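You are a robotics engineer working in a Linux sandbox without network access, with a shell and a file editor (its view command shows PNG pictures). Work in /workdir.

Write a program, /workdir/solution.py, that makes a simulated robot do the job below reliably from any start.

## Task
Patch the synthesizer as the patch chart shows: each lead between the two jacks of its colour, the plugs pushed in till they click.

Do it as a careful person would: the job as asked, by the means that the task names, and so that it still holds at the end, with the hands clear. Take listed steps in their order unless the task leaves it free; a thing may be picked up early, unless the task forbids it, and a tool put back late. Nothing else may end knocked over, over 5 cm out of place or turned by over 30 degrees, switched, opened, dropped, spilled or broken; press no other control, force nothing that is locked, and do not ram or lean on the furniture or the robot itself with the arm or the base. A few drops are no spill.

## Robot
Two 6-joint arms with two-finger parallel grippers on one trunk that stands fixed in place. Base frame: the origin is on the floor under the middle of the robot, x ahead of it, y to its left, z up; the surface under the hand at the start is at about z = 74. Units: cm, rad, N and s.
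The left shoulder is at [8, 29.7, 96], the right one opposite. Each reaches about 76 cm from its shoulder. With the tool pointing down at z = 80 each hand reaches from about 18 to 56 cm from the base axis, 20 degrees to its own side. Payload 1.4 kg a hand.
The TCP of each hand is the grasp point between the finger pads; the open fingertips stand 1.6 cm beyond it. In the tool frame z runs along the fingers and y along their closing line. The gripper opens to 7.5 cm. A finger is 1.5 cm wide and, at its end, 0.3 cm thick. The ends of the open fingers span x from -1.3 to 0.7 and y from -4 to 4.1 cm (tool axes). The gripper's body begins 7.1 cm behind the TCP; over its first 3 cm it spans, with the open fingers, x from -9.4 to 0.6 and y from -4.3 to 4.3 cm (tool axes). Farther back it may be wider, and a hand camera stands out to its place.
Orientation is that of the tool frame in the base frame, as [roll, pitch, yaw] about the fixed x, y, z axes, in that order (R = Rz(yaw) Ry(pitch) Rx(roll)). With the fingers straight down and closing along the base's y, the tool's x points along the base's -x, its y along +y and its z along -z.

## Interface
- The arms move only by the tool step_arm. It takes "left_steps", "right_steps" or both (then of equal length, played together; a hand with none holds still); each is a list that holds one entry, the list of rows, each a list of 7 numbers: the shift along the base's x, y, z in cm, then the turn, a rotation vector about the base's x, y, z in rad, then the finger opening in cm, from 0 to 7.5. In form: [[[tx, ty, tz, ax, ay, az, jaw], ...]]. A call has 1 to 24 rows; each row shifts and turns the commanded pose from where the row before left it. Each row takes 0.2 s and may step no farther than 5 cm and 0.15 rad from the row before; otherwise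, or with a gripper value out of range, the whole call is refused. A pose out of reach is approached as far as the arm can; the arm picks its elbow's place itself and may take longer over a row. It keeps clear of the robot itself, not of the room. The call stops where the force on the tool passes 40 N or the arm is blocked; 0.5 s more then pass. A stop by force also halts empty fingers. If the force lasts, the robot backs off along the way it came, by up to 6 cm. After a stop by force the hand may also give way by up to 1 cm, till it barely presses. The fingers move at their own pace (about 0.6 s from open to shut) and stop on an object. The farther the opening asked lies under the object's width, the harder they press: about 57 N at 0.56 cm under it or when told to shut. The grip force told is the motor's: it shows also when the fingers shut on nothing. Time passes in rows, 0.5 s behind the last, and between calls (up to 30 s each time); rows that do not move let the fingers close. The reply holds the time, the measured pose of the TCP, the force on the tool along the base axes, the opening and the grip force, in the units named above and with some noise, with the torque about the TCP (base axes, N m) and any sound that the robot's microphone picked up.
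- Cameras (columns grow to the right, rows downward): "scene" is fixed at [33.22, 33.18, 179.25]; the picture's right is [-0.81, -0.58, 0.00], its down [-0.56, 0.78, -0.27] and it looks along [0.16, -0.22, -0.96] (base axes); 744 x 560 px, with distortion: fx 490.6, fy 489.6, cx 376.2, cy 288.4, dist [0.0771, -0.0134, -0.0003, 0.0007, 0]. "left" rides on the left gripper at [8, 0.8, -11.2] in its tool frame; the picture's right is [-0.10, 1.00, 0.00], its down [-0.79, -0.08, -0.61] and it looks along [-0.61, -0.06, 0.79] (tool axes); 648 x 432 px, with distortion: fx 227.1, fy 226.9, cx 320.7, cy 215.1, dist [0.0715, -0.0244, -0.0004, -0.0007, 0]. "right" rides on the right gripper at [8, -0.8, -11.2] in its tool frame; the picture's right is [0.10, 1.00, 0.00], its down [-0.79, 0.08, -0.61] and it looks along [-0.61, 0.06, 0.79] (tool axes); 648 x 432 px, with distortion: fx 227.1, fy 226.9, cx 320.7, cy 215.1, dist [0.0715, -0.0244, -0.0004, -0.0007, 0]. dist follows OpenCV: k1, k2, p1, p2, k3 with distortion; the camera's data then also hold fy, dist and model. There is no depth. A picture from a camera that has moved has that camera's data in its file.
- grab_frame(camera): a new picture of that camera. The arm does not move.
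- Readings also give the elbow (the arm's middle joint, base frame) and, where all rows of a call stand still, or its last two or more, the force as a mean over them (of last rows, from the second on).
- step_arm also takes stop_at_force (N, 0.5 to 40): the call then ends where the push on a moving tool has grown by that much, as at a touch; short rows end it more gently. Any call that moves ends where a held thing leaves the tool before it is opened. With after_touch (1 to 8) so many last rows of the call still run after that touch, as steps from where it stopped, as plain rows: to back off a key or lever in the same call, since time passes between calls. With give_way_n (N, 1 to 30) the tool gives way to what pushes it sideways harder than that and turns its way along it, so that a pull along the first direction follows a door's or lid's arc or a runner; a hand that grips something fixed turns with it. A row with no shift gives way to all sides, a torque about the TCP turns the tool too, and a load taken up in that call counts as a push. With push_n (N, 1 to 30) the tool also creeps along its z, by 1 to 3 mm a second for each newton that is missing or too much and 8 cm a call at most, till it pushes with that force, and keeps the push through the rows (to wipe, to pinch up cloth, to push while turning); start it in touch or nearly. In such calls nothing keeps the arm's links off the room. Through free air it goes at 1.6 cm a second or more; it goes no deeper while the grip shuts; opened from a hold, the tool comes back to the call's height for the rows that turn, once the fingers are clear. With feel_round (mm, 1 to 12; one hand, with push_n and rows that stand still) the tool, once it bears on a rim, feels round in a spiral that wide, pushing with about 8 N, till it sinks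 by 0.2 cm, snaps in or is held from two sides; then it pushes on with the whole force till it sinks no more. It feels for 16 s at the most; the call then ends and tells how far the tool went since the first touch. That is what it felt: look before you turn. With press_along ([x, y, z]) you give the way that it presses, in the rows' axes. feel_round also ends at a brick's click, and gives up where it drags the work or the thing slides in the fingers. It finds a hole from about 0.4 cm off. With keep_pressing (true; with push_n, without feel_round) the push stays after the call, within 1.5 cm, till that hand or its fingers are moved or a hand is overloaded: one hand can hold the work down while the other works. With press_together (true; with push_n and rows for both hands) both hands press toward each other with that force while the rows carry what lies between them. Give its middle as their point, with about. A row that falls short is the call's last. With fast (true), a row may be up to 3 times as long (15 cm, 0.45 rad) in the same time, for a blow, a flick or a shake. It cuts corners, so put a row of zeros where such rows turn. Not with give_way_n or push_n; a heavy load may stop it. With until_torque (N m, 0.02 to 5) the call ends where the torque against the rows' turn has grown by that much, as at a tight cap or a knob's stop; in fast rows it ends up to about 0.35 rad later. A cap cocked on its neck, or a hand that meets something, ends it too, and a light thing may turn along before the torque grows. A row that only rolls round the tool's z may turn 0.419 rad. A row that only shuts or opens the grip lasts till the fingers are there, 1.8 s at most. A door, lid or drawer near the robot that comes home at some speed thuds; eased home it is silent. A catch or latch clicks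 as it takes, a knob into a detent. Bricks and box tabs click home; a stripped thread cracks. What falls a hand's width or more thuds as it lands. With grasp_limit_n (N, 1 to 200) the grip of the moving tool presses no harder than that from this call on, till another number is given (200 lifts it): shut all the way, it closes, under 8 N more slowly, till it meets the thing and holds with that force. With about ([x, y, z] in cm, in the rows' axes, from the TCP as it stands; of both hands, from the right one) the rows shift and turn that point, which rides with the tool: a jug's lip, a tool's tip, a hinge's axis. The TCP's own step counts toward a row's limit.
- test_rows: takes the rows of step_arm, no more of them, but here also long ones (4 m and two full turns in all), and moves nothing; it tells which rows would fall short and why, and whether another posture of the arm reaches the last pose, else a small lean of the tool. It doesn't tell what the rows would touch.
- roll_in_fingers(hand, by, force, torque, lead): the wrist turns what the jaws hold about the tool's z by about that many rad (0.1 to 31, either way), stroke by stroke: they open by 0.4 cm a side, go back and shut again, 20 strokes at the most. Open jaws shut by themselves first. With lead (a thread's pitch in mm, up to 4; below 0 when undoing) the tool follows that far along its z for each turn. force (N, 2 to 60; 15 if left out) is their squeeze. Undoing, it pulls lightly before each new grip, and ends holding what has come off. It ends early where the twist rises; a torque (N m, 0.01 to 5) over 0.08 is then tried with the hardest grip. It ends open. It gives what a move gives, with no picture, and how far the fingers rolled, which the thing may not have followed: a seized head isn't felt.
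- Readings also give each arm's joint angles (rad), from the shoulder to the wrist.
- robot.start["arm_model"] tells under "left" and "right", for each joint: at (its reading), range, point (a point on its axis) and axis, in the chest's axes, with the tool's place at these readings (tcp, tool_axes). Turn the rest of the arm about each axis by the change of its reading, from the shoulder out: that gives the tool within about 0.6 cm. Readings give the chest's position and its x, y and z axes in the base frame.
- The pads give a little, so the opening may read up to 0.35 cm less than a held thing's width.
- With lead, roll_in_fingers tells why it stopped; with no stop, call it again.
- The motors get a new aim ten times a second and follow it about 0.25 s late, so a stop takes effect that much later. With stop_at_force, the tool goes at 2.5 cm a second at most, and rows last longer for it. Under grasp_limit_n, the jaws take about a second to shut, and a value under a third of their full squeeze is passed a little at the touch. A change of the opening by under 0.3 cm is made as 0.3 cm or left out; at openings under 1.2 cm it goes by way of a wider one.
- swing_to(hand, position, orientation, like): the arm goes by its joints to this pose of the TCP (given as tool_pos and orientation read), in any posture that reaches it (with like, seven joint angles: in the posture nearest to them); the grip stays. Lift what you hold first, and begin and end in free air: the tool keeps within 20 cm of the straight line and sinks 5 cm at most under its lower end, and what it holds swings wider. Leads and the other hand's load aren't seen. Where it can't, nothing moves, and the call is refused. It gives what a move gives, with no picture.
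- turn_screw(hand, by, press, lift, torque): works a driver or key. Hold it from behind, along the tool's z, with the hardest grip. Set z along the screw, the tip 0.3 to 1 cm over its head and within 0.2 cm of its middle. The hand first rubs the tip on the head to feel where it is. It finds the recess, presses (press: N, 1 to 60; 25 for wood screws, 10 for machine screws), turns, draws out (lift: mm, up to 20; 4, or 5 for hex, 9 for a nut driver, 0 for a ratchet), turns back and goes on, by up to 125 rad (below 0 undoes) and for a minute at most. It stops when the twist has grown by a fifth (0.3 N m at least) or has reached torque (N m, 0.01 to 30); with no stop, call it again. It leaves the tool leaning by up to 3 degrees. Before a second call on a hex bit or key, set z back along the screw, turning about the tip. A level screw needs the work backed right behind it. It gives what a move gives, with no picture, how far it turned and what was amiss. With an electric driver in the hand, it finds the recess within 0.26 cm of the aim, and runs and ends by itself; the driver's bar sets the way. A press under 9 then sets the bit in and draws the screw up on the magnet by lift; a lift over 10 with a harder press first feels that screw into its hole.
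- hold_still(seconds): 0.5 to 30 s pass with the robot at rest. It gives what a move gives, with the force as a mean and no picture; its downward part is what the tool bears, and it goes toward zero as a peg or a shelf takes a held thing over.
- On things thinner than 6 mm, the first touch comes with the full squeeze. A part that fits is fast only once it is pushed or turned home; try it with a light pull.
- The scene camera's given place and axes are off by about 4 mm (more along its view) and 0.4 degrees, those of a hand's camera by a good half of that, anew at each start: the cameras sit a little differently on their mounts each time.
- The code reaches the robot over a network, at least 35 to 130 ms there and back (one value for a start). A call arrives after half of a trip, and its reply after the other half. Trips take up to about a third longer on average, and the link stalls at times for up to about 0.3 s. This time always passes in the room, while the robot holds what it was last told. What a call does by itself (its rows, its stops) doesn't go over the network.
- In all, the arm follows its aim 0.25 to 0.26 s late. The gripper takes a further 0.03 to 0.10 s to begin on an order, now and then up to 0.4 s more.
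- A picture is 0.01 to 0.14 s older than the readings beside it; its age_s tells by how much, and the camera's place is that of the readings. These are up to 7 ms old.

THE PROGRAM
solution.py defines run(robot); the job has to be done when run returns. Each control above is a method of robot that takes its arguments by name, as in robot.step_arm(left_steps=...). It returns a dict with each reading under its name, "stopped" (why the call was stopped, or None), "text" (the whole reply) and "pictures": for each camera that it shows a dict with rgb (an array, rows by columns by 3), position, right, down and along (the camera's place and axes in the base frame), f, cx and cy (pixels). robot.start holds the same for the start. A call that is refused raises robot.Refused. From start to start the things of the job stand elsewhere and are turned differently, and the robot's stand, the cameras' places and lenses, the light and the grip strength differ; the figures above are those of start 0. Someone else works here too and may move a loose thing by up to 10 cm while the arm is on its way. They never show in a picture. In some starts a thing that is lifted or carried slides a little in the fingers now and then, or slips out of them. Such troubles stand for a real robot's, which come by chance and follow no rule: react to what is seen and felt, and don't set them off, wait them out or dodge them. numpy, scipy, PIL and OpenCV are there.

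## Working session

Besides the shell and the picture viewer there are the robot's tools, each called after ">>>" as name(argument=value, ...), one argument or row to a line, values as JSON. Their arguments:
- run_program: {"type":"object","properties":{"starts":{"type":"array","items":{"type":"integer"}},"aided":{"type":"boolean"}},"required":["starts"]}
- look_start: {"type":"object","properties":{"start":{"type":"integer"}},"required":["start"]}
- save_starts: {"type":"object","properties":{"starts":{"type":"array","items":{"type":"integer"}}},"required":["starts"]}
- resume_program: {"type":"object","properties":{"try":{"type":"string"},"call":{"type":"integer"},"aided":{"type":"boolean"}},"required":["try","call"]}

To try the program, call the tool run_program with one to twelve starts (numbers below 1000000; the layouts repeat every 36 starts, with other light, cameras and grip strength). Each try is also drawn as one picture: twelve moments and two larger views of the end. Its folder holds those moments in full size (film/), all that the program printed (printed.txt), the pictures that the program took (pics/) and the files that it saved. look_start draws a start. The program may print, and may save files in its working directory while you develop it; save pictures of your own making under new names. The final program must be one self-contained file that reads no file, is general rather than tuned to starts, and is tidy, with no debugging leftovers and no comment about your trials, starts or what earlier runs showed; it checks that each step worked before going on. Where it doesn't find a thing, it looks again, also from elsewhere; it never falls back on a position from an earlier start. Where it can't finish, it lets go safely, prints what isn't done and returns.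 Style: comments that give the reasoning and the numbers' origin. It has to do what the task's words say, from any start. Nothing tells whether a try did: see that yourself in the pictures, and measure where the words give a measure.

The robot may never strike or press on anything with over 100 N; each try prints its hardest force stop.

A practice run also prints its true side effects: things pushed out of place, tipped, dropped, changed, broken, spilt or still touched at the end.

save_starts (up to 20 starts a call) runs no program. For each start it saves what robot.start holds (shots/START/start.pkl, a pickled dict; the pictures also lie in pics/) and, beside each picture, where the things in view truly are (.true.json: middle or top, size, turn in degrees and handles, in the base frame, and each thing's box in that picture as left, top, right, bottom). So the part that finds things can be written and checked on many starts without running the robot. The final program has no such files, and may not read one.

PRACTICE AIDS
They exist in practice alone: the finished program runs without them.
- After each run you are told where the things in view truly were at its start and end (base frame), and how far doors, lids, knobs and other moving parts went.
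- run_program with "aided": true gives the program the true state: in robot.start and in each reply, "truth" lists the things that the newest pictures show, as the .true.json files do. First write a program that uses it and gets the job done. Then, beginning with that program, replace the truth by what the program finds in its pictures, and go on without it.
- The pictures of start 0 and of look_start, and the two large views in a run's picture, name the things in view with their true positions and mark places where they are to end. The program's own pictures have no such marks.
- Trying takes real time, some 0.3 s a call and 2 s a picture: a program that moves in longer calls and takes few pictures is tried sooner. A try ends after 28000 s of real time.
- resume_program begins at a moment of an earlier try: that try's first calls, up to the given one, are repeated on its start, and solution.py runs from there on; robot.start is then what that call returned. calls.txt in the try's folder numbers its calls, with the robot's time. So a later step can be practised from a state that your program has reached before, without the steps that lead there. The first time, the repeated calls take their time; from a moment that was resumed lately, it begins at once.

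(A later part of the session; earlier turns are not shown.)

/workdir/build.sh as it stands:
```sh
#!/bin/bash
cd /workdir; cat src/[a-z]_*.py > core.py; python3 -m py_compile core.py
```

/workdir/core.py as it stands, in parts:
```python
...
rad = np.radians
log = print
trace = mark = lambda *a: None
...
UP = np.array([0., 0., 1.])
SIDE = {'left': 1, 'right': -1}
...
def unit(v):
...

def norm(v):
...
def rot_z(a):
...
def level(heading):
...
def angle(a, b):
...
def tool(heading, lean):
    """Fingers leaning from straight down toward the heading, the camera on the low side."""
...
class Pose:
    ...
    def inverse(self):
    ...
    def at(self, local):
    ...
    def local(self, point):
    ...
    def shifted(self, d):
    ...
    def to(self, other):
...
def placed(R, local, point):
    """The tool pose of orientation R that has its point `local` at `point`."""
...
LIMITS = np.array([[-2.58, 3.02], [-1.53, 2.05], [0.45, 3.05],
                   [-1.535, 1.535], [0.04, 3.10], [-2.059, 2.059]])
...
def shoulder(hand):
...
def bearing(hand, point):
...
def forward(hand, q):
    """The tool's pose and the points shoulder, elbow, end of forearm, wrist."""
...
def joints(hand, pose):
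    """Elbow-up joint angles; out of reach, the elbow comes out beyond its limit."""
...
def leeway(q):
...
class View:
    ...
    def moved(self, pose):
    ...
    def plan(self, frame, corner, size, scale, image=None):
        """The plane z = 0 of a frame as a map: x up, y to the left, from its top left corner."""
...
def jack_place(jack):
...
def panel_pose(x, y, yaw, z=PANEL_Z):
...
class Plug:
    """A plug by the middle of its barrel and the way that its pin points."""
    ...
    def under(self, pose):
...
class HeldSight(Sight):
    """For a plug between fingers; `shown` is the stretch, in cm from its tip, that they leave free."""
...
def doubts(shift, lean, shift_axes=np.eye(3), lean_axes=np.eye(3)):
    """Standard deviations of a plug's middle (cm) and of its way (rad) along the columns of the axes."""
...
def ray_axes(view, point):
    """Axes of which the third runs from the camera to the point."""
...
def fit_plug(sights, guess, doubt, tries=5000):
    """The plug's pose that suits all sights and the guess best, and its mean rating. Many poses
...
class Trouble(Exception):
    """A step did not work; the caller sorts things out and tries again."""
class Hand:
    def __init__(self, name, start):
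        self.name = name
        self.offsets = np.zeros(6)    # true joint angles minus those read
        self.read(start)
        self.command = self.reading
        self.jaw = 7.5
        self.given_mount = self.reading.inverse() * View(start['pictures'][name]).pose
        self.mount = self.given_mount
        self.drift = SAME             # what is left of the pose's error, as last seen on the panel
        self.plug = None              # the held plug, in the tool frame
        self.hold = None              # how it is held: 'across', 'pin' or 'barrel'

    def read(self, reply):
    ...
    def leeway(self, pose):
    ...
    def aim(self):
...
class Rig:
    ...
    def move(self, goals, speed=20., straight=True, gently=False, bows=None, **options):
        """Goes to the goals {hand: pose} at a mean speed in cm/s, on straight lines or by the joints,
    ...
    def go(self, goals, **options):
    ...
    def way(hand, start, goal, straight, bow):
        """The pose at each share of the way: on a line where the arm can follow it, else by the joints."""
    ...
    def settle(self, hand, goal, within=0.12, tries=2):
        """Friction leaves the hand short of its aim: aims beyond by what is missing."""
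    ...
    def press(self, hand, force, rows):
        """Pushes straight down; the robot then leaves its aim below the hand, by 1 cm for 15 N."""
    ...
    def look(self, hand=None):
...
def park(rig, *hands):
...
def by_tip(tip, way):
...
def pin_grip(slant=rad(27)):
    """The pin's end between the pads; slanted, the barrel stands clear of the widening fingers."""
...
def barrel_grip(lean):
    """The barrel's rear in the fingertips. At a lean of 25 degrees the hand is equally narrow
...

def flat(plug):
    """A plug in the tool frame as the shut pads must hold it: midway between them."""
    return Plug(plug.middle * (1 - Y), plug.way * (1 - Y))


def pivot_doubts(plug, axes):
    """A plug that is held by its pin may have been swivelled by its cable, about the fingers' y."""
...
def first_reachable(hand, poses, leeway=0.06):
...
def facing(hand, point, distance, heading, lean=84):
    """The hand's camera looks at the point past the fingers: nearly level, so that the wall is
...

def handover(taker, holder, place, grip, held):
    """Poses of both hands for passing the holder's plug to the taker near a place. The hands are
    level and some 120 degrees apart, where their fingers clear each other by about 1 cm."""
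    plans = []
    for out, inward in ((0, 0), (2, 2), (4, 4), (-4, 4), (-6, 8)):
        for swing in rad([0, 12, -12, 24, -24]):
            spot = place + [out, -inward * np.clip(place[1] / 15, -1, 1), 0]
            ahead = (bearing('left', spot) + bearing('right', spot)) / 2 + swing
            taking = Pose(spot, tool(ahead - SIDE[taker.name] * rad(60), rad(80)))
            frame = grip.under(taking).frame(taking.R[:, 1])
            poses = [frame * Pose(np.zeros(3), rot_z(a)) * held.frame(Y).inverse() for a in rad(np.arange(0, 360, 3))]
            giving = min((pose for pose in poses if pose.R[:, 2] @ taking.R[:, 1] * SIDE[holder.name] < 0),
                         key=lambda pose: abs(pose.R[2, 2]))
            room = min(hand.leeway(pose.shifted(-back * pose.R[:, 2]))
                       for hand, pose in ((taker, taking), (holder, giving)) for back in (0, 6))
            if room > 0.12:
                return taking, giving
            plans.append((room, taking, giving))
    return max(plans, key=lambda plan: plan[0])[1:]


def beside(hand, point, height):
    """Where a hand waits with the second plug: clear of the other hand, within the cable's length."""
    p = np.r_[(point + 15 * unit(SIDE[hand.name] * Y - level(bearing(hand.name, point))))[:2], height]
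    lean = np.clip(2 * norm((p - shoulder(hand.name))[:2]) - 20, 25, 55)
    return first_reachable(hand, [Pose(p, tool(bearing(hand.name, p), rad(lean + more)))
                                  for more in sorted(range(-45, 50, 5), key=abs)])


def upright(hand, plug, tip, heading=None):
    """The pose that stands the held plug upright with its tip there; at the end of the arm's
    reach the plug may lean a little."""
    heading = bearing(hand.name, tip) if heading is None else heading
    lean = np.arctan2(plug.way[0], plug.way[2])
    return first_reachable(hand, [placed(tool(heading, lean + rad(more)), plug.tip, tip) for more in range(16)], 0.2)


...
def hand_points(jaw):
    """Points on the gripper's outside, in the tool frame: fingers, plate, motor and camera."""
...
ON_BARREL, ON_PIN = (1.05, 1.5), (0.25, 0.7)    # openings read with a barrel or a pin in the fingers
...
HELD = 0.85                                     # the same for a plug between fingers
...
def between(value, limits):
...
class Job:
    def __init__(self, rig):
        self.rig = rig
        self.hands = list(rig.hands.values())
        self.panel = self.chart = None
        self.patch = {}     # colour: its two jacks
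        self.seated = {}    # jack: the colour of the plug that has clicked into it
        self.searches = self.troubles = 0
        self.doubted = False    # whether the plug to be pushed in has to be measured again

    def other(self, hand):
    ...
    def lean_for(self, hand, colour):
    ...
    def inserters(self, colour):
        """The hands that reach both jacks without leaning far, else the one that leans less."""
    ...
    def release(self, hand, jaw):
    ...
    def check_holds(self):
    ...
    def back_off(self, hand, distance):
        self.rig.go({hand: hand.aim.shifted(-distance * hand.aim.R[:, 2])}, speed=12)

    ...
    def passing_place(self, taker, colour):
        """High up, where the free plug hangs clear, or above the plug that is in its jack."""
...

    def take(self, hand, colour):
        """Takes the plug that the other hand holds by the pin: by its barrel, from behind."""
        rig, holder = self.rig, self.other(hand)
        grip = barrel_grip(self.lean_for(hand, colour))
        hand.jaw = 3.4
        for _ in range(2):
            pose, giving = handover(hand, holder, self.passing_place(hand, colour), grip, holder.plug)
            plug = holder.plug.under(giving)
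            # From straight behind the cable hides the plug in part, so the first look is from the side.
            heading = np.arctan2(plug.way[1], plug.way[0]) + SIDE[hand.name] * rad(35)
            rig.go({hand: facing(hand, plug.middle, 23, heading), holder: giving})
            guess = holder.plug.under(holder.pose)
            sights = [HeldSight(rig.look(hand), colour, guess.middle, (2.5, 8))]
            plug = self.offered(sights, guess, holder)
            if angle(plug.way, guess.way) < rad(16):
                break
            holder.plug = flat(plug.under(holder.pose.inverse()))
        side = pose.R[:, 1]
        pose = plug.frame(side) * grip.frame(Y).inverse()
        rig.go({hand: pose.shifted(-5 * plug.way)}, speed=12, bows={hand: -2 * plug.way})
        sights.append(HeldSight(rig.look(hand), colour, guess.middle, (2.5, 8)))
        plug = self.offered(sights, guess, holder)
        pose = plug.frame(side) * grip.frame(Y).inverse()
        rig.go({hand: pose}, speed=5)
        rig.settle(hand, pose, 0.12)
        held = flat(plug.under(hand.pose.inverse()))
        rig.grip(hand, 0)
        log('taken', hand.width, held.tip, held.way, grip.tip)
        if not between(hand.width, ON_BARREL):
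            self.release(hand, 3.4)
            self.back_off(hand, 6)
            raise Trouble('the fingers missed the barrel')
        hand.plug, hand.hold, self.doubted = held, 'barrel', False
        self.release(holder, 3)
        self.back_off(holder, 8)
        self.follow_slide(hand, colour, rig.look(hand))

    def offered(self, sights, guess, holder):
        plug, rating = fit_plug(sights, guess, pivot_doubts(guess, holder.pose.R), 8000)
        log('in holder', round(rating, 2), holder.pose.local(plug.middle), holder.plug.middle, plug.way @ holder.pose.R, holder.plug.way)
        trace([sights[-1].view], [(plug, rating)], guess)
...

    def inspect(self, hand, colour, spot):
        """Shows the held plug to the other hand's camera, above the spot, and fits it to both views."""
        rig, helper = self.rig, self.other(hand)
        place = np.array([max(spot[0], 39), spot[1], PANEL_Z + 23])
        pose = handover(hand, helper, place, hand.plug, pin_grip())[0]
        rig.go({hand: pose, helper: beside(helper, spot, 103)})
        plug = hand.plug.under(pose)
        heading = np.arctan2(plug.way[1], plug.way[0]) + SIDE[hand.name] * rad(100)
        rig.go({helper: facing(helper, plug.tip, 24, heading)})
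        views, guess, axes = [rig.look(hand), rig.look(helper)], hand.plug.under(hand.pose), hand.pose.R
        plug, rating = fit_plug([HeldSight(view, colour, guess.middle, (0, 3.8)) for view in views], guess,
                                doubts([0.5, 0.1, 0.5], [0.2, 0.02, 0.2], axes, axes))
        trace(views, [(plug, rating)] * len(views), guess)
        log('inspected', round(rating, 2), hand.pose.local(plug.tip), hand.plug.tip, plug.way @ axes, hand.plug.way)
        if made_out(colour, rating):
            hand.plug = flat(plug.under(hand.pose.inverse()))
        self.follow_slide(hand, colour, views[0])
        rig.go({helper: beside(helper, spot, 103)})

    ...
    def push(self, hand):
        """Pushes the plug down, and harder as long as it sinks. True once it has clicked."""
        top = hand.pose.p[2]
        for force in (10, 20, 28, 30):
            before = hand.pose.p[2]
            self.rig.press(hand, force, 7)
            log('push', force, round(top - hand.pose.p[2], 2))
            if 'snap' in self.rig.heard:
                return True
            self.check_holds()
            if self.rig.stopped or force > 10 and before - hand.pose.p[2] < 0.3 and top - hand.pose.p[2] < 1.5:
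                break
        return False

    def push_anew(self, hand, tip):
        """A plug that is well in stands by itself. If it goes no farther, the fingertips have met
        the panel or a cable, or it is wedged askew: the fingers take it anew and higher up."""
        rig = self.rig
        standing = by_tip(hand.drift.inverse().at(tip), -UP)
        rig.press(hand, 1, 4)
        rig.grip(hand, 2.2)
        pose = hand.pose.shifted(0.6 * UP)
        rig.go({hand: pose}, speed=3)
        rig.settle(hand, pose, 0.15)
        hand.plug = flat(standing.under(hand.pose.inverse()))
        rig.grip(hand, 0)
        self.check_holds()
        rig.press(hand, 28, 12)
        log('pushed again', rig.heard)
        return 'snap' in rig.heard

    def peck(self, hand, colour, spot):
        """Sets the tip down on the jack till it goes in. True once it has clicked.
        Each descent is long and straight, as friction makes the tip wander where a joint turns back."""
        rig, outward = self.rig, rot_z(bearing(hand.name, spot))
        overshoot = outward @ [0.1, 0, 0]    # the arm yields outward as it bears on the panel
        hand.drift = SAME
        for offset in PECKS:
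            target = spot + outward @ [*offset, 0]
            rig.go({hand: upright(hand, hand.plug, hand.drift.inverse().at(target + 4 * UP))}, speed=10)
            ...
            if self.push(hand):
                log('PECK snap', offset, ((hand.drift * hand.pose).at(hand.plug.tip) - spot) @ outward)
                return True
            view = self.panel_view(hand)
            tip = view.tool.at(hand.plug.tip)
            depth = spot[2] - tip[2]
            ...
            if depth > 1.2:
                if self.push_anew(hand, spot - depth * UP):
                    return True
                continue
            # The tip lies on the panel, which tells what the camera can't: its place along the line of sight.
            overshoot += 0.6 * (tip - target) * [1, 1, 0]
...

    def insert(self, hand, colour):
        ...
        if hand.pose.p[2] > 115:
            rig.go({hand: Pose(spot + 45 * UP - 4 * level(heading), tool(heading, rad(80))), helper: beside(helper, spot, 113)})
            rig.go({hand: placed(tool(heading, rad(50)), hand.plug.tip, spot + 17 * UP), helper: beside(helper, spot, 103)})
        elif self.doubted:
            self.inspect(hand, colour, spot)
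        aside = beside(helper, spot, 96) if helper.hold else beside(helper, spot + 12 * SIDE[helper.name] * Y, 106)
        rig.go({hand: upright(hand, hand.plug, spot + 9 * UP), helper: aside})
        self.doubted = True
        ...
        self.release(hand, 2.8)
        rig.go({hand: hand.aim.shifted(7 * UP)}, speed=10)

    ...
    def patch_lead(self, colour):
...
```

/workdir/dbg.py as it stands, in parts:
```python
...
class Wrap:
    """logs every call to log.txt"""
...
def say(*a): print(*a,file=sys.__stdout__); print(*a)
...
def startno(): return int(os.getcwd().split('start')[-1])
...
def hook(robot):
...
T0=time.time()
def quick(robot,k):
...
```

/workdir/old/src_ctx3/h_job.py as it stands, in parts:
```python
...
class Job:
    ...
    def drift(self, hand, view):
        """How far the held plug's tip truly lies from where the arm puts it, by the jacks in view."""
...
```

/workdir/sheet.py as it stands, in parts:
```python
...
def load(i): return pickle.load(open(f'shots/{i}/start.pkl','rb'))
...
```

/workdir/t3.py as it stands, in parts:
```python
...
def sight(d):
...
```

```bash
cd /workdir && cat y6.py; ls data | head -30; ls data | wc -l; ls shots | head -50 | tr '\n' ' '
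```

```text
from dbg import *
from core import *
import itertools
class H(Hand):
    def __init__(s,n,k):
        s.name=n; s.offsets,s.mount=pickle.load(open(f'cal{k}.pkl','rb'))[1][n]
patch=dict(red=[(0,0),(1,2)],yellow=[(0,1),(3,0)],green=[(0,2),(2,2)],blue=[(1,1),(4,1)],pink=[(1,0),(2,0)],purple=[(2,1),(4,0)],orange=[(3,1),(5,2)],white=[(5,0),(4,2)])
bad={}; n=0; moved=[]
for i,(x,y,yaw) in enumerate(itertools.product((36,43,50),(-18,-6,6),(-15,15))):
    job=object.__new__(Job); job.hands=[H('left',i%12),H('right',i%12)]; job.panel=panel_pose(x,y,rad(yaw)); job.patch=patch
    for c in patch:
        for hand in job.inserters(c):
            holder=[h for h in job.hands if h is not hand][0]; grip=barrel_grip(job.lean_for(hand,c))
            far=max(patch[c],key=lambda j:norm(job.spot(j)-shoulder(hand.name)))
            for seated in ({},{far:c}):
              for slant in (10,27,45):
                job.seated=seated; place=job.passing_place(hand,c); held=pin_grip(rad(slant))
                pose,giving=handover(hand,holder,place,grip,held); plug=held.under(giving); n+=1
                heading=np.arctan2(plug.way[1],plug.way[0])+SIDE[hand.name]*rad(35)
                spot=job.spot([j for j in patch[c] if j!=far][0] if seated else far); hd=bearing(hand.name,spot)
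                T=dict(take=(hand,pose),back=(hand,pose.shifted(-5*plug.way)),give=(holder,giving),off=(holder,giving.shifted(-8*giving.R[:,2])),face=(hand,facing(hand,plug.middle,23,heading)),up9=(hand,upright(hand,grip,spot+9*UP)),
                  aside=(holder,beside(holder,spot+12*SIDE[holder.name]*Y,106) if seated else beside(holder,spot,96)))
                if not seated: T.update(a=(hand,Pose(spot+45*UP-4*level(hd),tool(hd,rad(80)))),b=(hand,placed(tool(hd,rad(50)),grip.tip,spot+17*UP)),c=(holder,beside(holder,spot,113)),d=(holder,beside(holder,spot,103)))
                if seated: moved.append(norm(plug.middle-2.7*plug.way-job.spot(far)-4.2*UP))
                for k,(h,p) in T.items():
                    if h.leeway(p)<0.03: bad.setdefault(k,[]).append((x,y,yaw,c,hand.name[0],len(seated),slant,round(h.leeway(p),2)))
print(n,np.percentile(moved,[50,90,100]))
for k,v in bad.items(): print(k,len(v),v[::max(1,len(v)//6)])
0_chart.view
0_chartpose.pkl
0_left0.view
0_left1.view
0_right0.view
0_right1.view
0_scene.view
10_chart.view
10_chartpose.pkl
10_left0.view
10_left1.view
10_right0.view
10_right1.view
10_scene.view
11_chart.view
11_chartpose.pkl
11_left0.view
11_left1.view
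11_right0.view
11_right1.view
11_scene.view
17_chart.view
17_chartpose.pkl
17_left0.view
17_left1.view
17_right0.view
17_right1.view
17_scene.view
1_chart.view
1_chartpose.pkl
115
0 1 10 11 12 13 14 15 16 17 18 19 2 20 21 22 23 24 25 26 27 28 29 3 30 31 32 33 34 35 4 5 6 7 8 9 
```

```bash
cd /workdir && cp -r src old/src_ctx5 && python3 - <<'E'
import re
def sub(f,a,b,n=1):
    s=open(f).read(); assert s.count(a)>=1,(f,a); open(f,'w').write(s.replace(a,b) if n==0 else s.replace(a,b,n))
def block(f,start,end,new):
    s=open(f).read(); i=s.index(start); j=s.index(end,i+len(start)); open(f,'w').write(s[:i]+new+s[j:])
open('ed.py','w').write('''def sub(f,a,b,n=1):
    f='/workdir/src/'+f; s=open(f).read(); assert s.count(a)>=1,(f,a); open(f,'w').write(s.replace(a,b) if n==0 else s.replace(a,b,n))
def block(f,start,end,new):
    f='/workdir/src/'+f; s=open(f).read(); i=s.index(start); j=s.index(end,i+len(start)) if end else len(s); open(f,'w').write(s[:i]+new+s[j:])
''')
G='src/g_plan.py'; H='src/h_job.py'
block(G,'def handover(','def upright(','''def handover(taker, holder, place, grip, held):
    """Poses of both hands for passing the holder's plug to the taker near a place. The hands are
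    level and some 120 degrees apart, where their fingers clear each other by about 1 cm; they
    are farther apart if the cable has swivelled the plug."""
    def room(hand, pose):
        return min(hand.leeway(pose), hand.leeway(pose.shifted(-6 * pose.R[:, 2])))

    more = max(0, np.arcsin(-held.way[2]) - rad(35))
    plans = []
    for out, inward in ((0, 0), (2, 2), (4, 4), (-4, 4), (-6, 8)):
        for swing in rad([0, 12, -12, 24, -24]):
            spot = place + [out, -inward * np.clip(place[1] / 15, -1, 1), 0]
            ahead = (bearing('left', spot) + bearing('right', spot)) / 2 + swing
            taking = Pose(spot, tool(ahead - SIDE[taker.name] * (rad(60) + more / 2), rad(80) + more / 2))
            frame = grip.under(taking).frame(taking.R[:, 1])
            poses = [frame * Pose(np.zeros(3), rot_z(a)) * held.frame(Y).inverse() for a in rad(np.arange(0, 360, 3))]
            poses = sorted((pose for pose in poses if pose.R[:, 2] @ taking.R[:, 1] * SIDE[holder.name] < 0),
                           key=lambda pose: abs(pose.R[2, 2]))
            for giving in poses[:1 + int(60 * more):4]:
                plans.append((min(room(taker, taking), room(holder, giving)), taking, giving))
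                if plans[-1][0] > 0.12:
                    return taking, giving
    return max(plans, key=lambda plan: plan[0])[1:]


def beside(hand, point, height):
    """Where a hand waits with the second plug: clear of the other hand, and turned so that the
    cable leaves toward the jack and stays slack."""
    away = unit(SIDE[hand.name] * Y - level(bearing(hand.name, point)))
    p = np.r_[(point + 17 * away)[:2], height]
    return first_reachable(hand, [Pose(p, tool(np.arctan2(-away[1], -away[0]), rad(30 + more)))
                                  for more in sorted(range(-30, 70, 5), key=abs)])


''')
block(H,'    def take(','    def inspect(','''    def take(self, hand, colour):
        """Takes the plug that the other hand holds by the pin: by its barrel, from behind."""
        rig, holder = self.rig, self.other(hand)
        grip = barrel_grip(self.lean_for(hand, colour))
        hand.jaw = 3.4
        for _ in range(3):
            pose, giving = handover(hand, holder, self.passing_place(hand, colour), grip, holder.plug)
            plug = holder.plug.under(giving)
            # From straight behind the cable hides the plug in part, so the first look is from the side.
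            heading = np.arctan2(plug.way[1], plug.way[0]) + SIDE[hand.name] * rad(35)
            rig.go({hand: facing(hand, plug.middle, 23, heading)})
            if norm(holder.aim.to(giving)) > 0.1:
                rig.go({holder: giving}, speed=12)
            sights = [HeldSight(rig.look(hand), colour, plug.middle, (2.5, 8))]
            expected, plug = plug, self.offered(sights, holder)
            if angle(plug.way, expected.way) < rad(16):
                break
            holder.plug = flat(plug.under(holder.pose.inverse()))
        side = pose.R[:, 1]
        pose = plug.frame(side) * grip.frame(Y).inverse()
        rig.go({hand: pose.shifted(-5 * plug.way)}, speed=12, bows={hand: -2 * plug.way})
        sights.append(HeldSight(rig.look(hand), colour, plug.middle, (2.5, 8)))
        plug = self.offered(sights, holder)
        pose = plug.frame(side) * grip.frame(Y).inverse()
        rig.go({hand: pose}, speed=5)
        rig.settle(hand, pose, 0.12)
        held = flat(plug.under(hand.pose.inverse()), hand.midline)
        rig.grip(hand, 0)
        log('taken', hand.width, held.tip, held.way, grip.tip)
        if not between(hand.width, ON_BARREL):
            self.release(hand, 3.4)
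            self.back_off(hand, 6)
            raise Trouble('the fingers missed the barrel')
        hand.plug, hand.hold, self.doubted = held, 'barrel', False
        self.release(holder, 3)
        self.back_off(holder, 8)

    def offered(self, sights, holder):
        """The plug in the holder's fingers; if it isn't where it was, the cable has swivelled it."""
        fits = []
        for held in [holder.plug] + [pin_grip(rad(slant)) for slant in (27, 60, 90, 120)]:
            guess = held.under(holder.pose)
            fits.append(fit_plug(sights, guess, pivot_doubts(guess, holder.pose.R), 8000))
            if fits[-1][1] > 1:
                break
        plug, rating = max(fits, key=lambda fit: fit[1])
        log('in holder', round(rating, 2), len(fits), holder.pose.local(plug.middle), holder.plug.middle, plug.way @ holder.pose.R, holder.plug.way)
        trace([sights[-1].view], [(plug, rating)], guess)
        if rating < HELD:
            raise Trouble('the offered plug is not to be seen')
        return plug

    def follow_slide(self, hand, colour, view):
        """Corrects the held plug's place across the camera's line of sight. A white plug doesn't
        show clearly enough for this before the white words and rings."""
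        if colour == 'white':
            return
        guess = hand.plug.under(view.tool)
        plug, rating = fit_plug([HeldSight(view, colour, guess.middle, (0, 6.2))], guess,
                                doubts([0.3, 0.12, 0], [0, 0, 0], ray_axes(view, guess.middle)), 500)
        trace([view], [(plug, rating)], guess)
        log('slide', round(rating, 2), (plug.middle - guess.middle) @ view.tool.R)
        if rating > 0.7:
            hand.plug = plug.under(view.tool.inverse())
            hand.midline += 0.5 * (np.clip(hand.plug.middle[1], -0.4, 0.4) - hand.midline)

''')
sub(G,'''def flat(plug):
    """A plug in the tool frame as the shut pads must hold it: midway between them."""
    return Plug(plug.middle * (1 - Y), plug.way * (1 - Y))''','''def flat(plug, midline=0.):
    """A plug in the tool frame as the shut pads must hold it: midway between them."""
    return Plug(plug.middle * (1 - Y) + midline * Y, plug.way * (1 - Y))''')
sub('src/e_rig.py','''        self.plug = None              # the held''','''        self.midline = 0.             # the y at which its camera sees the middle between the pads
        self.plug = None              # the held''')
sub(H,'''            hand.plug = flat(plug.under(hand.pose.inverse()))
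        self.follow_slide(hand, colour, views[0])
''','''            hand.plug = flat(plug.under(hand.pose.inverse()), hand.midline)
''')
sub(H,'for force in (10, 20, 28, 30):','for force in (10, 20, 27):')
block(H,'    def push_anew(','    def peck(','''    def push_anew(self, hand, tip):
        """A plug that is well in stands by itself. If it goes no farther, the fingertips have met
        the panel or a cable, or it is wedged askew: the fingers take it anew and higher up."""
        rig = self.rig
        standing = by_tip(hand.drift.inverse().at(tip), -UP)
        for rise in (0.6, 0.3):
            rig.press(hand, 1, 4)
            rig.grip(hand, 2.2)
            pose = hand.pose.shifted(rise * UP)
            rig.go({hand: pose}, speed=3)
            rig.settle(hand, pose, 0.15)
            hand.plug = flat(standing.under(hand.pose.inverse()), hand.midline)
            rig.grip(hand, 0)
            self.check_holds()
            rig.press(hand, 27, 12)
            log('pushed again', rig.heard)
            if 'snap' in rig.heard:
                return True
        return False

''')
sub(H,'''                if self.push_anew(hand, spot - depth * UP):
                    return True
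                continue
''','''                return self.push_anew(hand, spot - depth * UP)
''')
sub(H,"helper: beside(helper, spot, 113)})","helper: beside(helper, spot, 112)})")
sub(H,"tip, spot + 17 * UP), helper: beside(helper, spot, 103)})","tip, spot + 17 * UP), helper: beside(helper, spot, 101)})")
sub(H,"beside(helper, spot, 96) if","beside(helper, spot, 94) if")
sub(H,"spot + 9 * UP), helper: aside","spot + 8 * UP), helper: aside")
sub(H,"rig.go({hand: hand.aim.shifted(7 * UP)}, speed=10)","rig.go({hand: hand.aim.shifted(16 * UP)}, speed=10)    # till the cable is out from between the fingers")
E
./build.sh && cat > y6.py <<'E'
from dbg import *
from core import *
import itertools
from scipy.spatial.distance import cdist
class H(Hand):
    def __init__(s,n,k):
        s.name=n; s.offsets,s.mount=pickle.load(open(f'cal{k}.pkl','rb'))[1][n]
patch=dict(red=[(0,0),(1,2)],yellow=[(0,1),(3,0)],green=[(0,2),(2,2)],blue=[(1,1),(4,1)],pink=[(1,0),(2,0)],purple=[(2,1),(4,0)],orange=[(3,1),(5,2)],white=[(5,0),(4,2)])
bad={}; n=0; moved=[]; gaps={}; leans=[]
HP=hand_points(3)
def body(h,p):
    q=joints(h.name,p); P=forward(h.name,q)[1]
    return np.vstack([p.at(HP)]),np.array([a+(b-a)*t for a,b in zip(P,P[1:]) for t in (0,.25,.5,.75,1)])
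def gap(k,h1,p1,h2,p2):
    a,la=body(h1,p1); b,lb=body(h2,p2)
    gaps.setdefault(k,[]).append(min(cdist(a,b).min(),cdist(a,lb).min()-4,cdist(la,b).min()-4,cdist(la,lb).min()-8))
for i,(x,y,yaw) in enumerate(itertools.product((36,43,50),(-18,-6,6),(-15,15))):
    job=object.__new__(Job); job.hands=[H('left',i%12),H('right',i%12)]; job.panel=panel_pose(x,y,rad(yaw)); job.patch=patch
    for c in patch:
        for hand in job.inserters(c):
            holder=[h for h in job.hands if h is not hand][0]; grip=barrel_grip(job.lean_for(hand,c))
            far=max(patch[c],key=lambda j:norm(job.spot(j)-shoulder(hand.name)))
            for seated in ({},{far:c}):
              for slant in (10,27,45,65,90,115) if seated else (27,):
                job.seated=seated; place=job.passing_place(hand,c); held=pin_grip(rad(slant))
                pose,giving=handover(hand,holder,place,grip,held); plug=held.under(giving); n+=1
                heading=np.arctan2(plug.way[1],plug.way[0])+SIDE[hand.name]*rad(35)
                spot=job.spot([j for j in patch[c] if j!=far][0] if seated else far); hd=bearing(hand.name,spot)
                T=dict(take=(hand,pose),back=(hand,pose.shifted(-5*plug.way)),give=(holder,giving),off=(holder,giving.shifted(-8*giving.R[:,2])),face=(hand,facing(hand,plug.middle,23,heading)),up9=(hand,upright(hand,grip,spot+8*UP)),
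                  aside=(holder,beside(holder,spot+12*SIDE[holder.name]*Y,106) if seated else beside(holder,spot,94)),down=(hand,upright(hand,grip,spot+4*UP).shifted(-7*UP)),rise=(hand,upright(hand,grip,spot+4*UP).shifted(9*UP)))
                if not seated:
                    T.update(a=(hand,Pose(spot+45*UP-4*level(hd),tool(hd,rad(80)))),b=(hand,placed(tool(hd,rad(50)),grip.tip,spot+17*UP)),c=(holder,beside(holder,spot,112)),d=(holder,beside(holder,spot,101)))
                    gap('a',*T['a'],*T['c']); gap('b',*T['b'],*T['d']); gap('face0',*T['face'],*T['aside']); leans.append(np.degrees(angle(T['aside'][1].R[:,2],-UP)))
                for k in ('up9','down','rise'): gap(k+str(len(seated)),*T[k],*T['aside'])
                gap('take%d'%slant,*T['take'],*T['give'])
                if seated: moved.append(norm(plug.middle-2.7*plug.way-job.spot(far)-4.2*UP))
                for k,(h,p) in T.items():
                    if h.leeway(p)<0.03: bad.setdefault(k+str(slant),[]).append((x,y,yaw,c,hand.name[0],len(seated),round(h.leeway(p),2)))
print(n,np.percentile(moved,[50,90,100]),np.percentile(leans,[0,10,50,90,100]))
for k,v in bad.items(): print(k,len(v),v[::max(1,len(v)//3)])
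for k,v in gaps.items(): print('gap',k,np.percentile(v,[0,5,50]))
E
time python3 y6.py
```

```text
1533 [18.43 19.4  23.45] [30. 30. 30. 30. 45.]
aside10 19 [(36, -18, -15, 'red', 'l', 1, -0.06), (36, -6, -15, 'white', 'l', 1, -0.16), (36, 6, -15, 'red', 'r', 1, -0.09), (43, -18, 15, 'green', 'l', 1, 0.03)]
aside27 19 [(36, -18, -15, 'red', 'l', 1, -0.06), (36, -6, -15, 'white', 'l', 1, -0.16), (36, 6, -15, 'red', 'r', 1, -0.09), (43, -18, 15, 'green', 'l', 1, 0.03)]
aside45 19 [(36, -18, -15, 'red', 'l', 1, -0.06), (36, -6, -15, 'white', 'l', 1, -0.16), (36, 6, -15, 'red', 'r', 1, -0.09), (43, -18, 15, 'green', 'l', 1, 0.03)]
aside65 19 [(36, -18, -15, 'red', 'l', 1, -0.06), (36, -6, -15, 'white', 'l', 1, -0.16), (36, 6, -15, 'red', 'r', 1, -0.09), (43, -18, 15, 'green', 'l', 1, 0.03)]
take90 219 [(36, -18, -15, 'red', 'l', 1, -0.53), (36, 6, 15, 'yellow', 'r', 1, -0.1), (43, 6, 15, 'red', 'l', 1, -0.63)]
back90 219 [(36, -18, -15, 'red', 'l', 1, -0.75), (36, 6, 15, 'yellow', 'r', 1, -0.18), (43, 6, 15, 'red', 'l', 1, -0.92)]
give90 177 [(36, -18, -15, 'red', 'l', 1, -0.06), (36, 6, -15, 'white', 'l', 1, -0.02), (43, 6, -15, 'pink', 'l', 1, 0.03)]
off90 217 [(36, -18, -15, 'red', 'l', 1, -0.7), (36, 6, 15, 'yellow', 'r', 1, -0.81), (43, 6, 15, 'red', 'l', 1, -0.42), (50, 6, 15, 'white', 'r', 1, -2.71)]
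aside90 19 [(36, -18, -15, 'red', 'l', 1, -0.06), (36, -6, -15, 'white', 'l', 1, -0.16), (36, 6, -15, 'red', 'r', 1, -0.09), (43, -18, 15, 'green', 'l', 1, 0.03)]
off115 219 [(36, -18, -15, 'red', 'l', 1, -0.33), (36, 6, 15, 'yellow', 'r', 1, -0.2), (43, 6, 15, 'red', 'l', 1, -0.44)]
aside115 19 [(36, -18, -15, 'red', 'l', 1, -0.06), (36, -6, -15, 'white', 'l', 1, -0.16), (36, 6, -15, 'red', 'r', 1, -0.09), (43, -18, 15, 'green', 'l', 1, 0.03)]
off65 39 [(36, -18, -15, 'red', 'r', 1, -0.01), (36, 6, -15, 'yellow', 'l', 1, 0.0), (43, -6, -15, 'purple', 'l', 1, -0.31)]
give115 203 [(36, -18, -15, 'red', 'r', 1, -0.04), (36, 6, 15, 'blue', 'r', 1, -0.06), (43, 6, 15, 'yellow', 'r', 1, -0.6), (50, 6, 15, 'orange', 'r', 1, -0.25)]
c27 25 [(36, -18, -15, 'green', 'l', 0, -0.2), (36, -6, -15, 'white', 'l', 0, -0.21), (36, 6, 15, 'green', 'r', 0, -0.33), (43, 6, 15, 'green', 'r', 0, -0.18)]
rise27 60 [(36, -18, -15, 'pink', 'l', 0, -0.21), (43, -6, -15, 'pink', 'l', 0, -0.22), (50, -6, 15, 'red', 'r', 0, -0.22)]
off45 1 [(36, -18, -15, 'pink', 'l', 1, 0.01)]
take65 1 [(36, -18, -15, 'white', 'r', 1, -0.03)]
back65 1 [(36, -18, -15, 'white', 'r', 1, -0.04)]
give65 1 [(36, -18, -15, 'white', 'r', 1, 0.03)]
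back115 17 [(36, -18, -15, 'white', 'r', 1, -0.08), (43, -6, 15, 'blue', 'l', 1, -0.04), (50, -18, 15, 'yellow', 'r', 1, 0.02), (50, 6, -15, 'white', 'l', 1, -0.21)]
rise10 4 [(50, -18, 15, 'red', 'l', 1, -0.22), (50, -6, 15, 'yellow', 'r', 1, -0.01), (50, -6, 15, 'pink', 'r', 1, -0.01), (50, 6, 15, 'purple', 'r', 1, -0.21)]
rise45 4 [(50, -18, 15, 'red', 'l', 1, -0.22), (50, -6, 15, 'yellow', 'r', 1, -0.01), (50, -6, 15, 'pink', 'r', 1, -0.01), (50, 6, 15, 'purple', 'r', 1, -0.21)]
rise65 4 [(50, -18, 15, 'red', 'l', 1, -0.22), (50, -6, 15, 'yellow', 'r', 1, -0.01), (50, -6, 15, 'pink', 'r', 1, -0.01), (50, 6, 15, 'purple', 'r', 1, -0.21)]
rise90 4 [(50, -18, 15, 'red', 'l', 1, -0.22), (50, -6, 15, 'yellow', 'r', 1, -0.01), (50, -6, 15, 'pink', 'r', 1, -0.01), (50, 6, 15, 'purple', 'r', 1, -0.21)]
rise115 4 [(50, -18, 15, 'red', 'l', 1, -0.22), (50, -6, 15, 'yellow', 'r', 1, -0.01), (50, -6, 15, 'pink', 'r', 1, -0.01), (50, 6, 15, 'purple', 'r', 1, -0.21)]
gap a [ 9.46 10.41 11.58]
gap b [6.7  7.49 8.04]
gap face0 [ 7.1  10.47 22.77]
gap up90 [5.78 6.15 6.99]
gap down0 [6.45 7.53 9.35]
gap rise0 [6.04 6.39 7.18]
gap take27 [1.13 1.13 1.13]
gap up91 [16.26 18.37 20.02]
gap down1 [19.52 20.87 23.  ]
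gap rise1 [13.9  17.91 19.01]
gap take10 [1.   1.01 1.01]
gap take45 [1.68 1.69 1.74]
gap take65 [1.61 1.72 1.83]
gap take90 [1.71 1.73 1.76]
gap take115 [1.63 1.67 1.68]
real	2m21.848s
user	2m19.745s
sys	0m0.149s
```

```bash
cd /workdir && python3 - <<'E'
from ed import *
G='g_plan.py'; H='h_job.py'
block(G,'def beside(','def upright(','''def beside(hand, point, height):
    """Where a hand waits with the second plug: clear of the other hand, and turned so that the
    cable leaves toward the jack and stays slack."""
    poses = []
    for back in (1, 0.6, 0.2):
        away = unit(SIDE[hand.name] * Y - back * level(bearing(hand.name, point)))
        p = np.r_[(point + 17 * away)[:2], height]
        poses += [Pose(p, tool(np.arctan2(-away[1], -away[0]), rad(lean))) for lean in (30, 20, 40, 50, 60, 75)]
    return first_reachable(hand, poses)


def waiting(hand):
    """Where an empty hand is out of the other's way."""
    return Pose([36, 34 * SIDE[hand.name], 108], tool(0, rad(45)))


''')
sub(G,"for giving in poses[:1 + int(60 * more):4]:","for giving in poses[:1 + int(30 * more):3]:")
sub(G,"rad(80) + more / 2))","rad(80) + more / 3))")
sub(H,"for slant in (27, 60, 90, 120)]","for slant in (27, 55)]")
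sub(H,"aside = beside(helper, spot, 94) if helper.hold else beside(helper, spot + 12 * SIDE[helper.name] * Y, 106)","aside = beside(helper, spot, 94) if helper.hold else waiting(helper)")
sub(H,"        rig.go({hand: hand.aim.shifted(16 * UP)}, speed=10)    # till the cable is out from between the fingers",
"""        # Up till the cable is out from between the fingers.
        clear = [hand.aim.shifted(16 * UP - back * level(heading)) for back in (0, 3, 6, 9)]
        rig.go({hand: first_reachable(hand, clear)}, speed=10)""")
E
./build.sh && sed -i 's/(10,27,45,65,90,115)/(27,65)/; s/beside(holder,spot+12\*SIDE\[holder.name\]\*Y,106)/waiting(holder)/; s/rise=(hand,upright(hand,grip,spot+4\*UP).shifted(9\*UP))/rise=(hand,first_reachable(hand,[upright(hand,grip,spot+4*UP).shifted(9*UP-b*level(hd)) for b in (0,3,6,9)]))/' y6.py && time python3 y6.py
```

```text
657 [18.43 19.85 21.23] [30. 30. 30. 30. 50.]
off65 84 [(36, -18, -15, 'red', 'l', 1, -0.14), (36, 6, -15, 'green', 'r', 1, -0.33), (43, -6, 15, 'blue', 'l', 1, -0.29)]
c27 25 [(36, -18, -15, 'green', 'l', 0, -0.2), (36, -6, -15, 'white', 'l', 0, -0.21), (36, 6, 15, 'green', 'r', 0, -0.33), (43, 6, 15, 'green', 'r', 0, -0.18)]
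back65 15 [(36, -18, -15, 'pink', 'l', 1, 0.01), (43, -6, 15, 'blue', 'l', 1, -0.0), (50, -6, 15, 'pink', 'l', 1, 0.02)]
give65 10 [(36, -18, -15, 'pink', 'l', 1, -0.25), (36, 6, -15, 'red', 'r', 1, -0.21), (43, -18, 15, 'green', 'l', 1, -0.15), (43, 6, 15, 'pink', 'r', 1, -0.05)]
gap a [10.01 10.53 12.04]
gap b [6.7  7.5  8.04]
gap face0 [ 7.1  10.5  22.77]
gap up90 [5.78 6.15 6.99]
gap down0 [6.45 7.54 9.36]
gap rise0 [6.04 6.39 7.42]
gap take27 [1.13 1.13 1.13]
gap up91 [13.51 17.3  33.42]
gap down1 [19.75 22.32 36.78]
gap rise1 [11.3  15.74 32.79]
gap take65 [1.62 1.65 1.68]
real	0m33.623s
user	0m33.100s
sys	0m0.112s
```

```bash
cd /workdir && python3 - <<'E'
from ed import *
G='g_plan.py'; H='h_job.py'
sub(G,"for lean in (30, 20, 40, 50, 60, 75)]","for lean in (30, 20, 40, 55, 70, 90)]")
sub(H,"        self.rig.go({hand: hand.aim.shifted(-distance * hand.aim.R[:, 2])}, speed=12)","""        poses = [hand.aim.shifted(-share * distance * hand.aim.R[:, 2]) for share in (1, 0.8, 0.6, 0.4)]
        self.rig.go({hand: first_reachable(hand, poses, 0.02)}, speed=12)""")
E
./build.sh && python3 y6.py | head -6 && cat > solution.py <<'E'
import sys; sys.path.insert(0,'/workdir')
from dbg import *
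from core import *
import core
FAR_FIRST='pink purple yellow white blue red orange green'.split()
NEAR_FIRST='green orange red white blue yellow purple pink'.split()
class Stop(Exception): pass
def run(robot):
    k=startno(); robot=Wrap(robot); hook(robot); job=quick(robot,k); rig=job.rig
    mark=core.mark
    def check(job,c):
        mark(job,c)
        if time.time()-T0>2500: raise Stop('time')
        if job.troubles>2: raise Stop('troubles')
        pops=open('log.txt').read().count("'heard': 'pop")
        if pops>check.pops: raise Stop('pop')
    check.pops=0; core.mark=check
    unplug=job.unplug
    def un(c): unplug(c); check.pops+=1
    job.unplug=un
    try:
        for c in (NEAR_FIRST if k%2 else FAR_FIRST): job.patch_lead(c)
    except (Trouble,Stop) as e: say('gave up',e)
    if not any(h.hold for h in job.hands):
        park(rig); rig.look()
        for h in job.hands:
            rig.move({h:facing(h,job.panel.p+5*UP,30,bearing(h.name,job.panel.p),72)},straight=False); rig.look(h); park(rig)
    else:
        rig.look(); [rig.look(h) for h in job.hands]
    say('done',robot.t,round(time.time()-T0),len(job.seated))
E
```

```text
657 [18.43 19.85 21.23] [30. 30. 30. 30. 55.]
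off65 84 [(36, -18, -15, 'red', 'l', 1, -0.14), (36, 6, -15, 'green', 'r', 1, -0.33), (43, -6, 15, 'blue', 'l', 1, -0.29)]
c27 25 [(36, -18, -15, 'green', 'l', 0, -0.2), (36, -6, -15, 'white', 'l', 0, -0.21), (36, 6, 15, 'green', 'r', 0, -0.33), (43, 6, 15, 'green', 'r', 0, -0.18)]
back65 15 [(36, -18, -15, 'pink', 'l', 1, 0.01), (43, -6, 15, 'blue', 'l', 1, -0.0), (50, -6, 15, 'pink', 'l', 1, 0.02)]
give65 10 [(36, -18, -15, 'pink', 'l', 1, -0.25), (36, 6, -15, 'red', 'r', 1, -0.21), (43, -18, 15, 'green', 'l', 1, -0.15), (43, 6, 15, 'pink', 'r', 1, -0.05)]
gap a [10.01 10.55 12.3 ]
```

```bash
cd /workdir && cat > y9.py <<'E'
from dbg import *
from core import *
h=object.__new__(Hand); h.name='right'; h.offsets=np.zeros(6)
pt=panel_pose(36,-18,rad(-15)).at(jack_place((2,2))); print(pt)
for back in (1,0.2,-0.4):
  away = unit(SIDE[h.name] * Y - back * level(bearing(h.name, pt))); p = np.r_[(pt + 17 * away)[:2], 112]
  for lean in (0,30,60,90):
    print(back,p,lean,joints('right',Pose(p, tool(np.arctan2(-away[1], -away[0]), rad(lean)))))
print(LIMITS.T)
E
python3 y9.py
```

```text
[ 32.71 -14.84  79.1 ]
1 [ 24.15 -29.53 112.  ] 0 [ 0.21 -0.09  1.32  1.91  1.57 -0.84]
1 [ 24.15 -29.53 112.  ] 30 [-0.21 -0.29  1.49  1.77  1.08 -1.21]
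1 [ 24.15 -29.53 112.  ] 60 [-0.7  -0.29  1.69  2.02  0.55 -1.9 ]
1 [ 24.15 -29.53 112.  ] 90 [-0.96 -0.08  2.13  2.66  0.43 -3.14]
0.2 [ 30.05 -31.63 112.  ] 0 [ 0.11  0.06  1.17  1.9   1.57 -1.3 ]
0.2 [ 30.05 -31.63 112.  ] 30 [-0.25  0.05  1.19  1.96  1.05 -1.68]
0.2 [ 30.05 -31.63 112.  ] 60 [-0.55  0.16  1.32  2.25  0.65 -2.27]
0.2 [ 30.05 -31.63 112.  ] 90 [-0.7   0.33  1.66  2.72  0.54 -3.14]
-0.4 [ 39.47 -30.44 112.  ] 0 [ 0.11  0.39  0.75  2.    1.57 -1.87]
-0.4 [ 39.47 -30.44 112.  ] 30 [-0.13  0.73  0.24  2.46  1.13 -2.17]
-0.4 [ 39.47 -30.44 112.  ] 60 [-0.29  0.92  0.24  2.82  0.85 -2.61]
-0.4 [ 39.47 -30.44 112.  ] 90 [-0.37  1.17  0.24  3.3   0.78 -3.14]
[[-2.58 -1.53  0.45 -1.53  0.04 -2.06]
 [ 3.02  2.05  3.05  1.53  3.1   2.06]]
```

```bash
cd /workdir && python3 - <<'E'
from ed import *
G='g_plan.py'; H='h_job.py'
block(G,'    poses = []\n    for back in (1, 0.6, 0.2):','def waiting(','''    away = unit(SIDE[hand.name] * Y - level(bearing(hand.name, point)))
    p = np.r_[(point + 17 * away)[:2], height]
    toward, natural = np.arctan2(-away[1], -away[0]), bearing(hand.name, p)
    return first_reachable(hand, [Pose(p, tool(natural + share * (toward - natural), rad(lean)))
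                                  for share in (1, 0.6, 0.2) for lean in (30, 20, 40, 55, 70)])


''')
E
./build.sh && python3 y6.py
```

```text
657 [18.43 19.85 21.23] [30. 30. 30. 30. 55.]
off65 84 [(36, -18, -15, 'red', 'l', 1, -0.14), (36, 6, -15, 'green', 'r', 1, -0.33), (43, -6, 15, 'blue', 'l', 1, -0.29)]
back65 15 [(36, -18, -15, 'pink', 'l', 1, 0.01), (43, -6, 15, 'blue', 'l', 1, -0.0), (50, -6, 15, 'pink', 'l', 1, 0.02)]
give65 10 [(36, -18, -15, 'pink', 'l', 1, -0.25), (36, 6, -15, 'red', 'r', 1, -0.21), (43, -18, 15, 'green', 'l', 1, -0.15), (43, 6, 15, 'pink', 'r', 1, -0.05)]
gap a [ 9.9  10.38 11.99]
gap b [6.7  7.5  8.04]
gap face0 [ 7.1  10.5  22.77]
gap up90 [5.78 6.15 6.99]
gap down0 [6.45 7.54 9.36]
gap rise0 [6.04 6.39 7.42]
gap take27 [1.13 1.13 1.13]
gap up91 [13.51 17.3  33.42]
gap down1 [19.75 22.32 36.78]
gap rise1 [11.3  15.74 32.79]
gap take65 [1.62 1.65 1.68]
```

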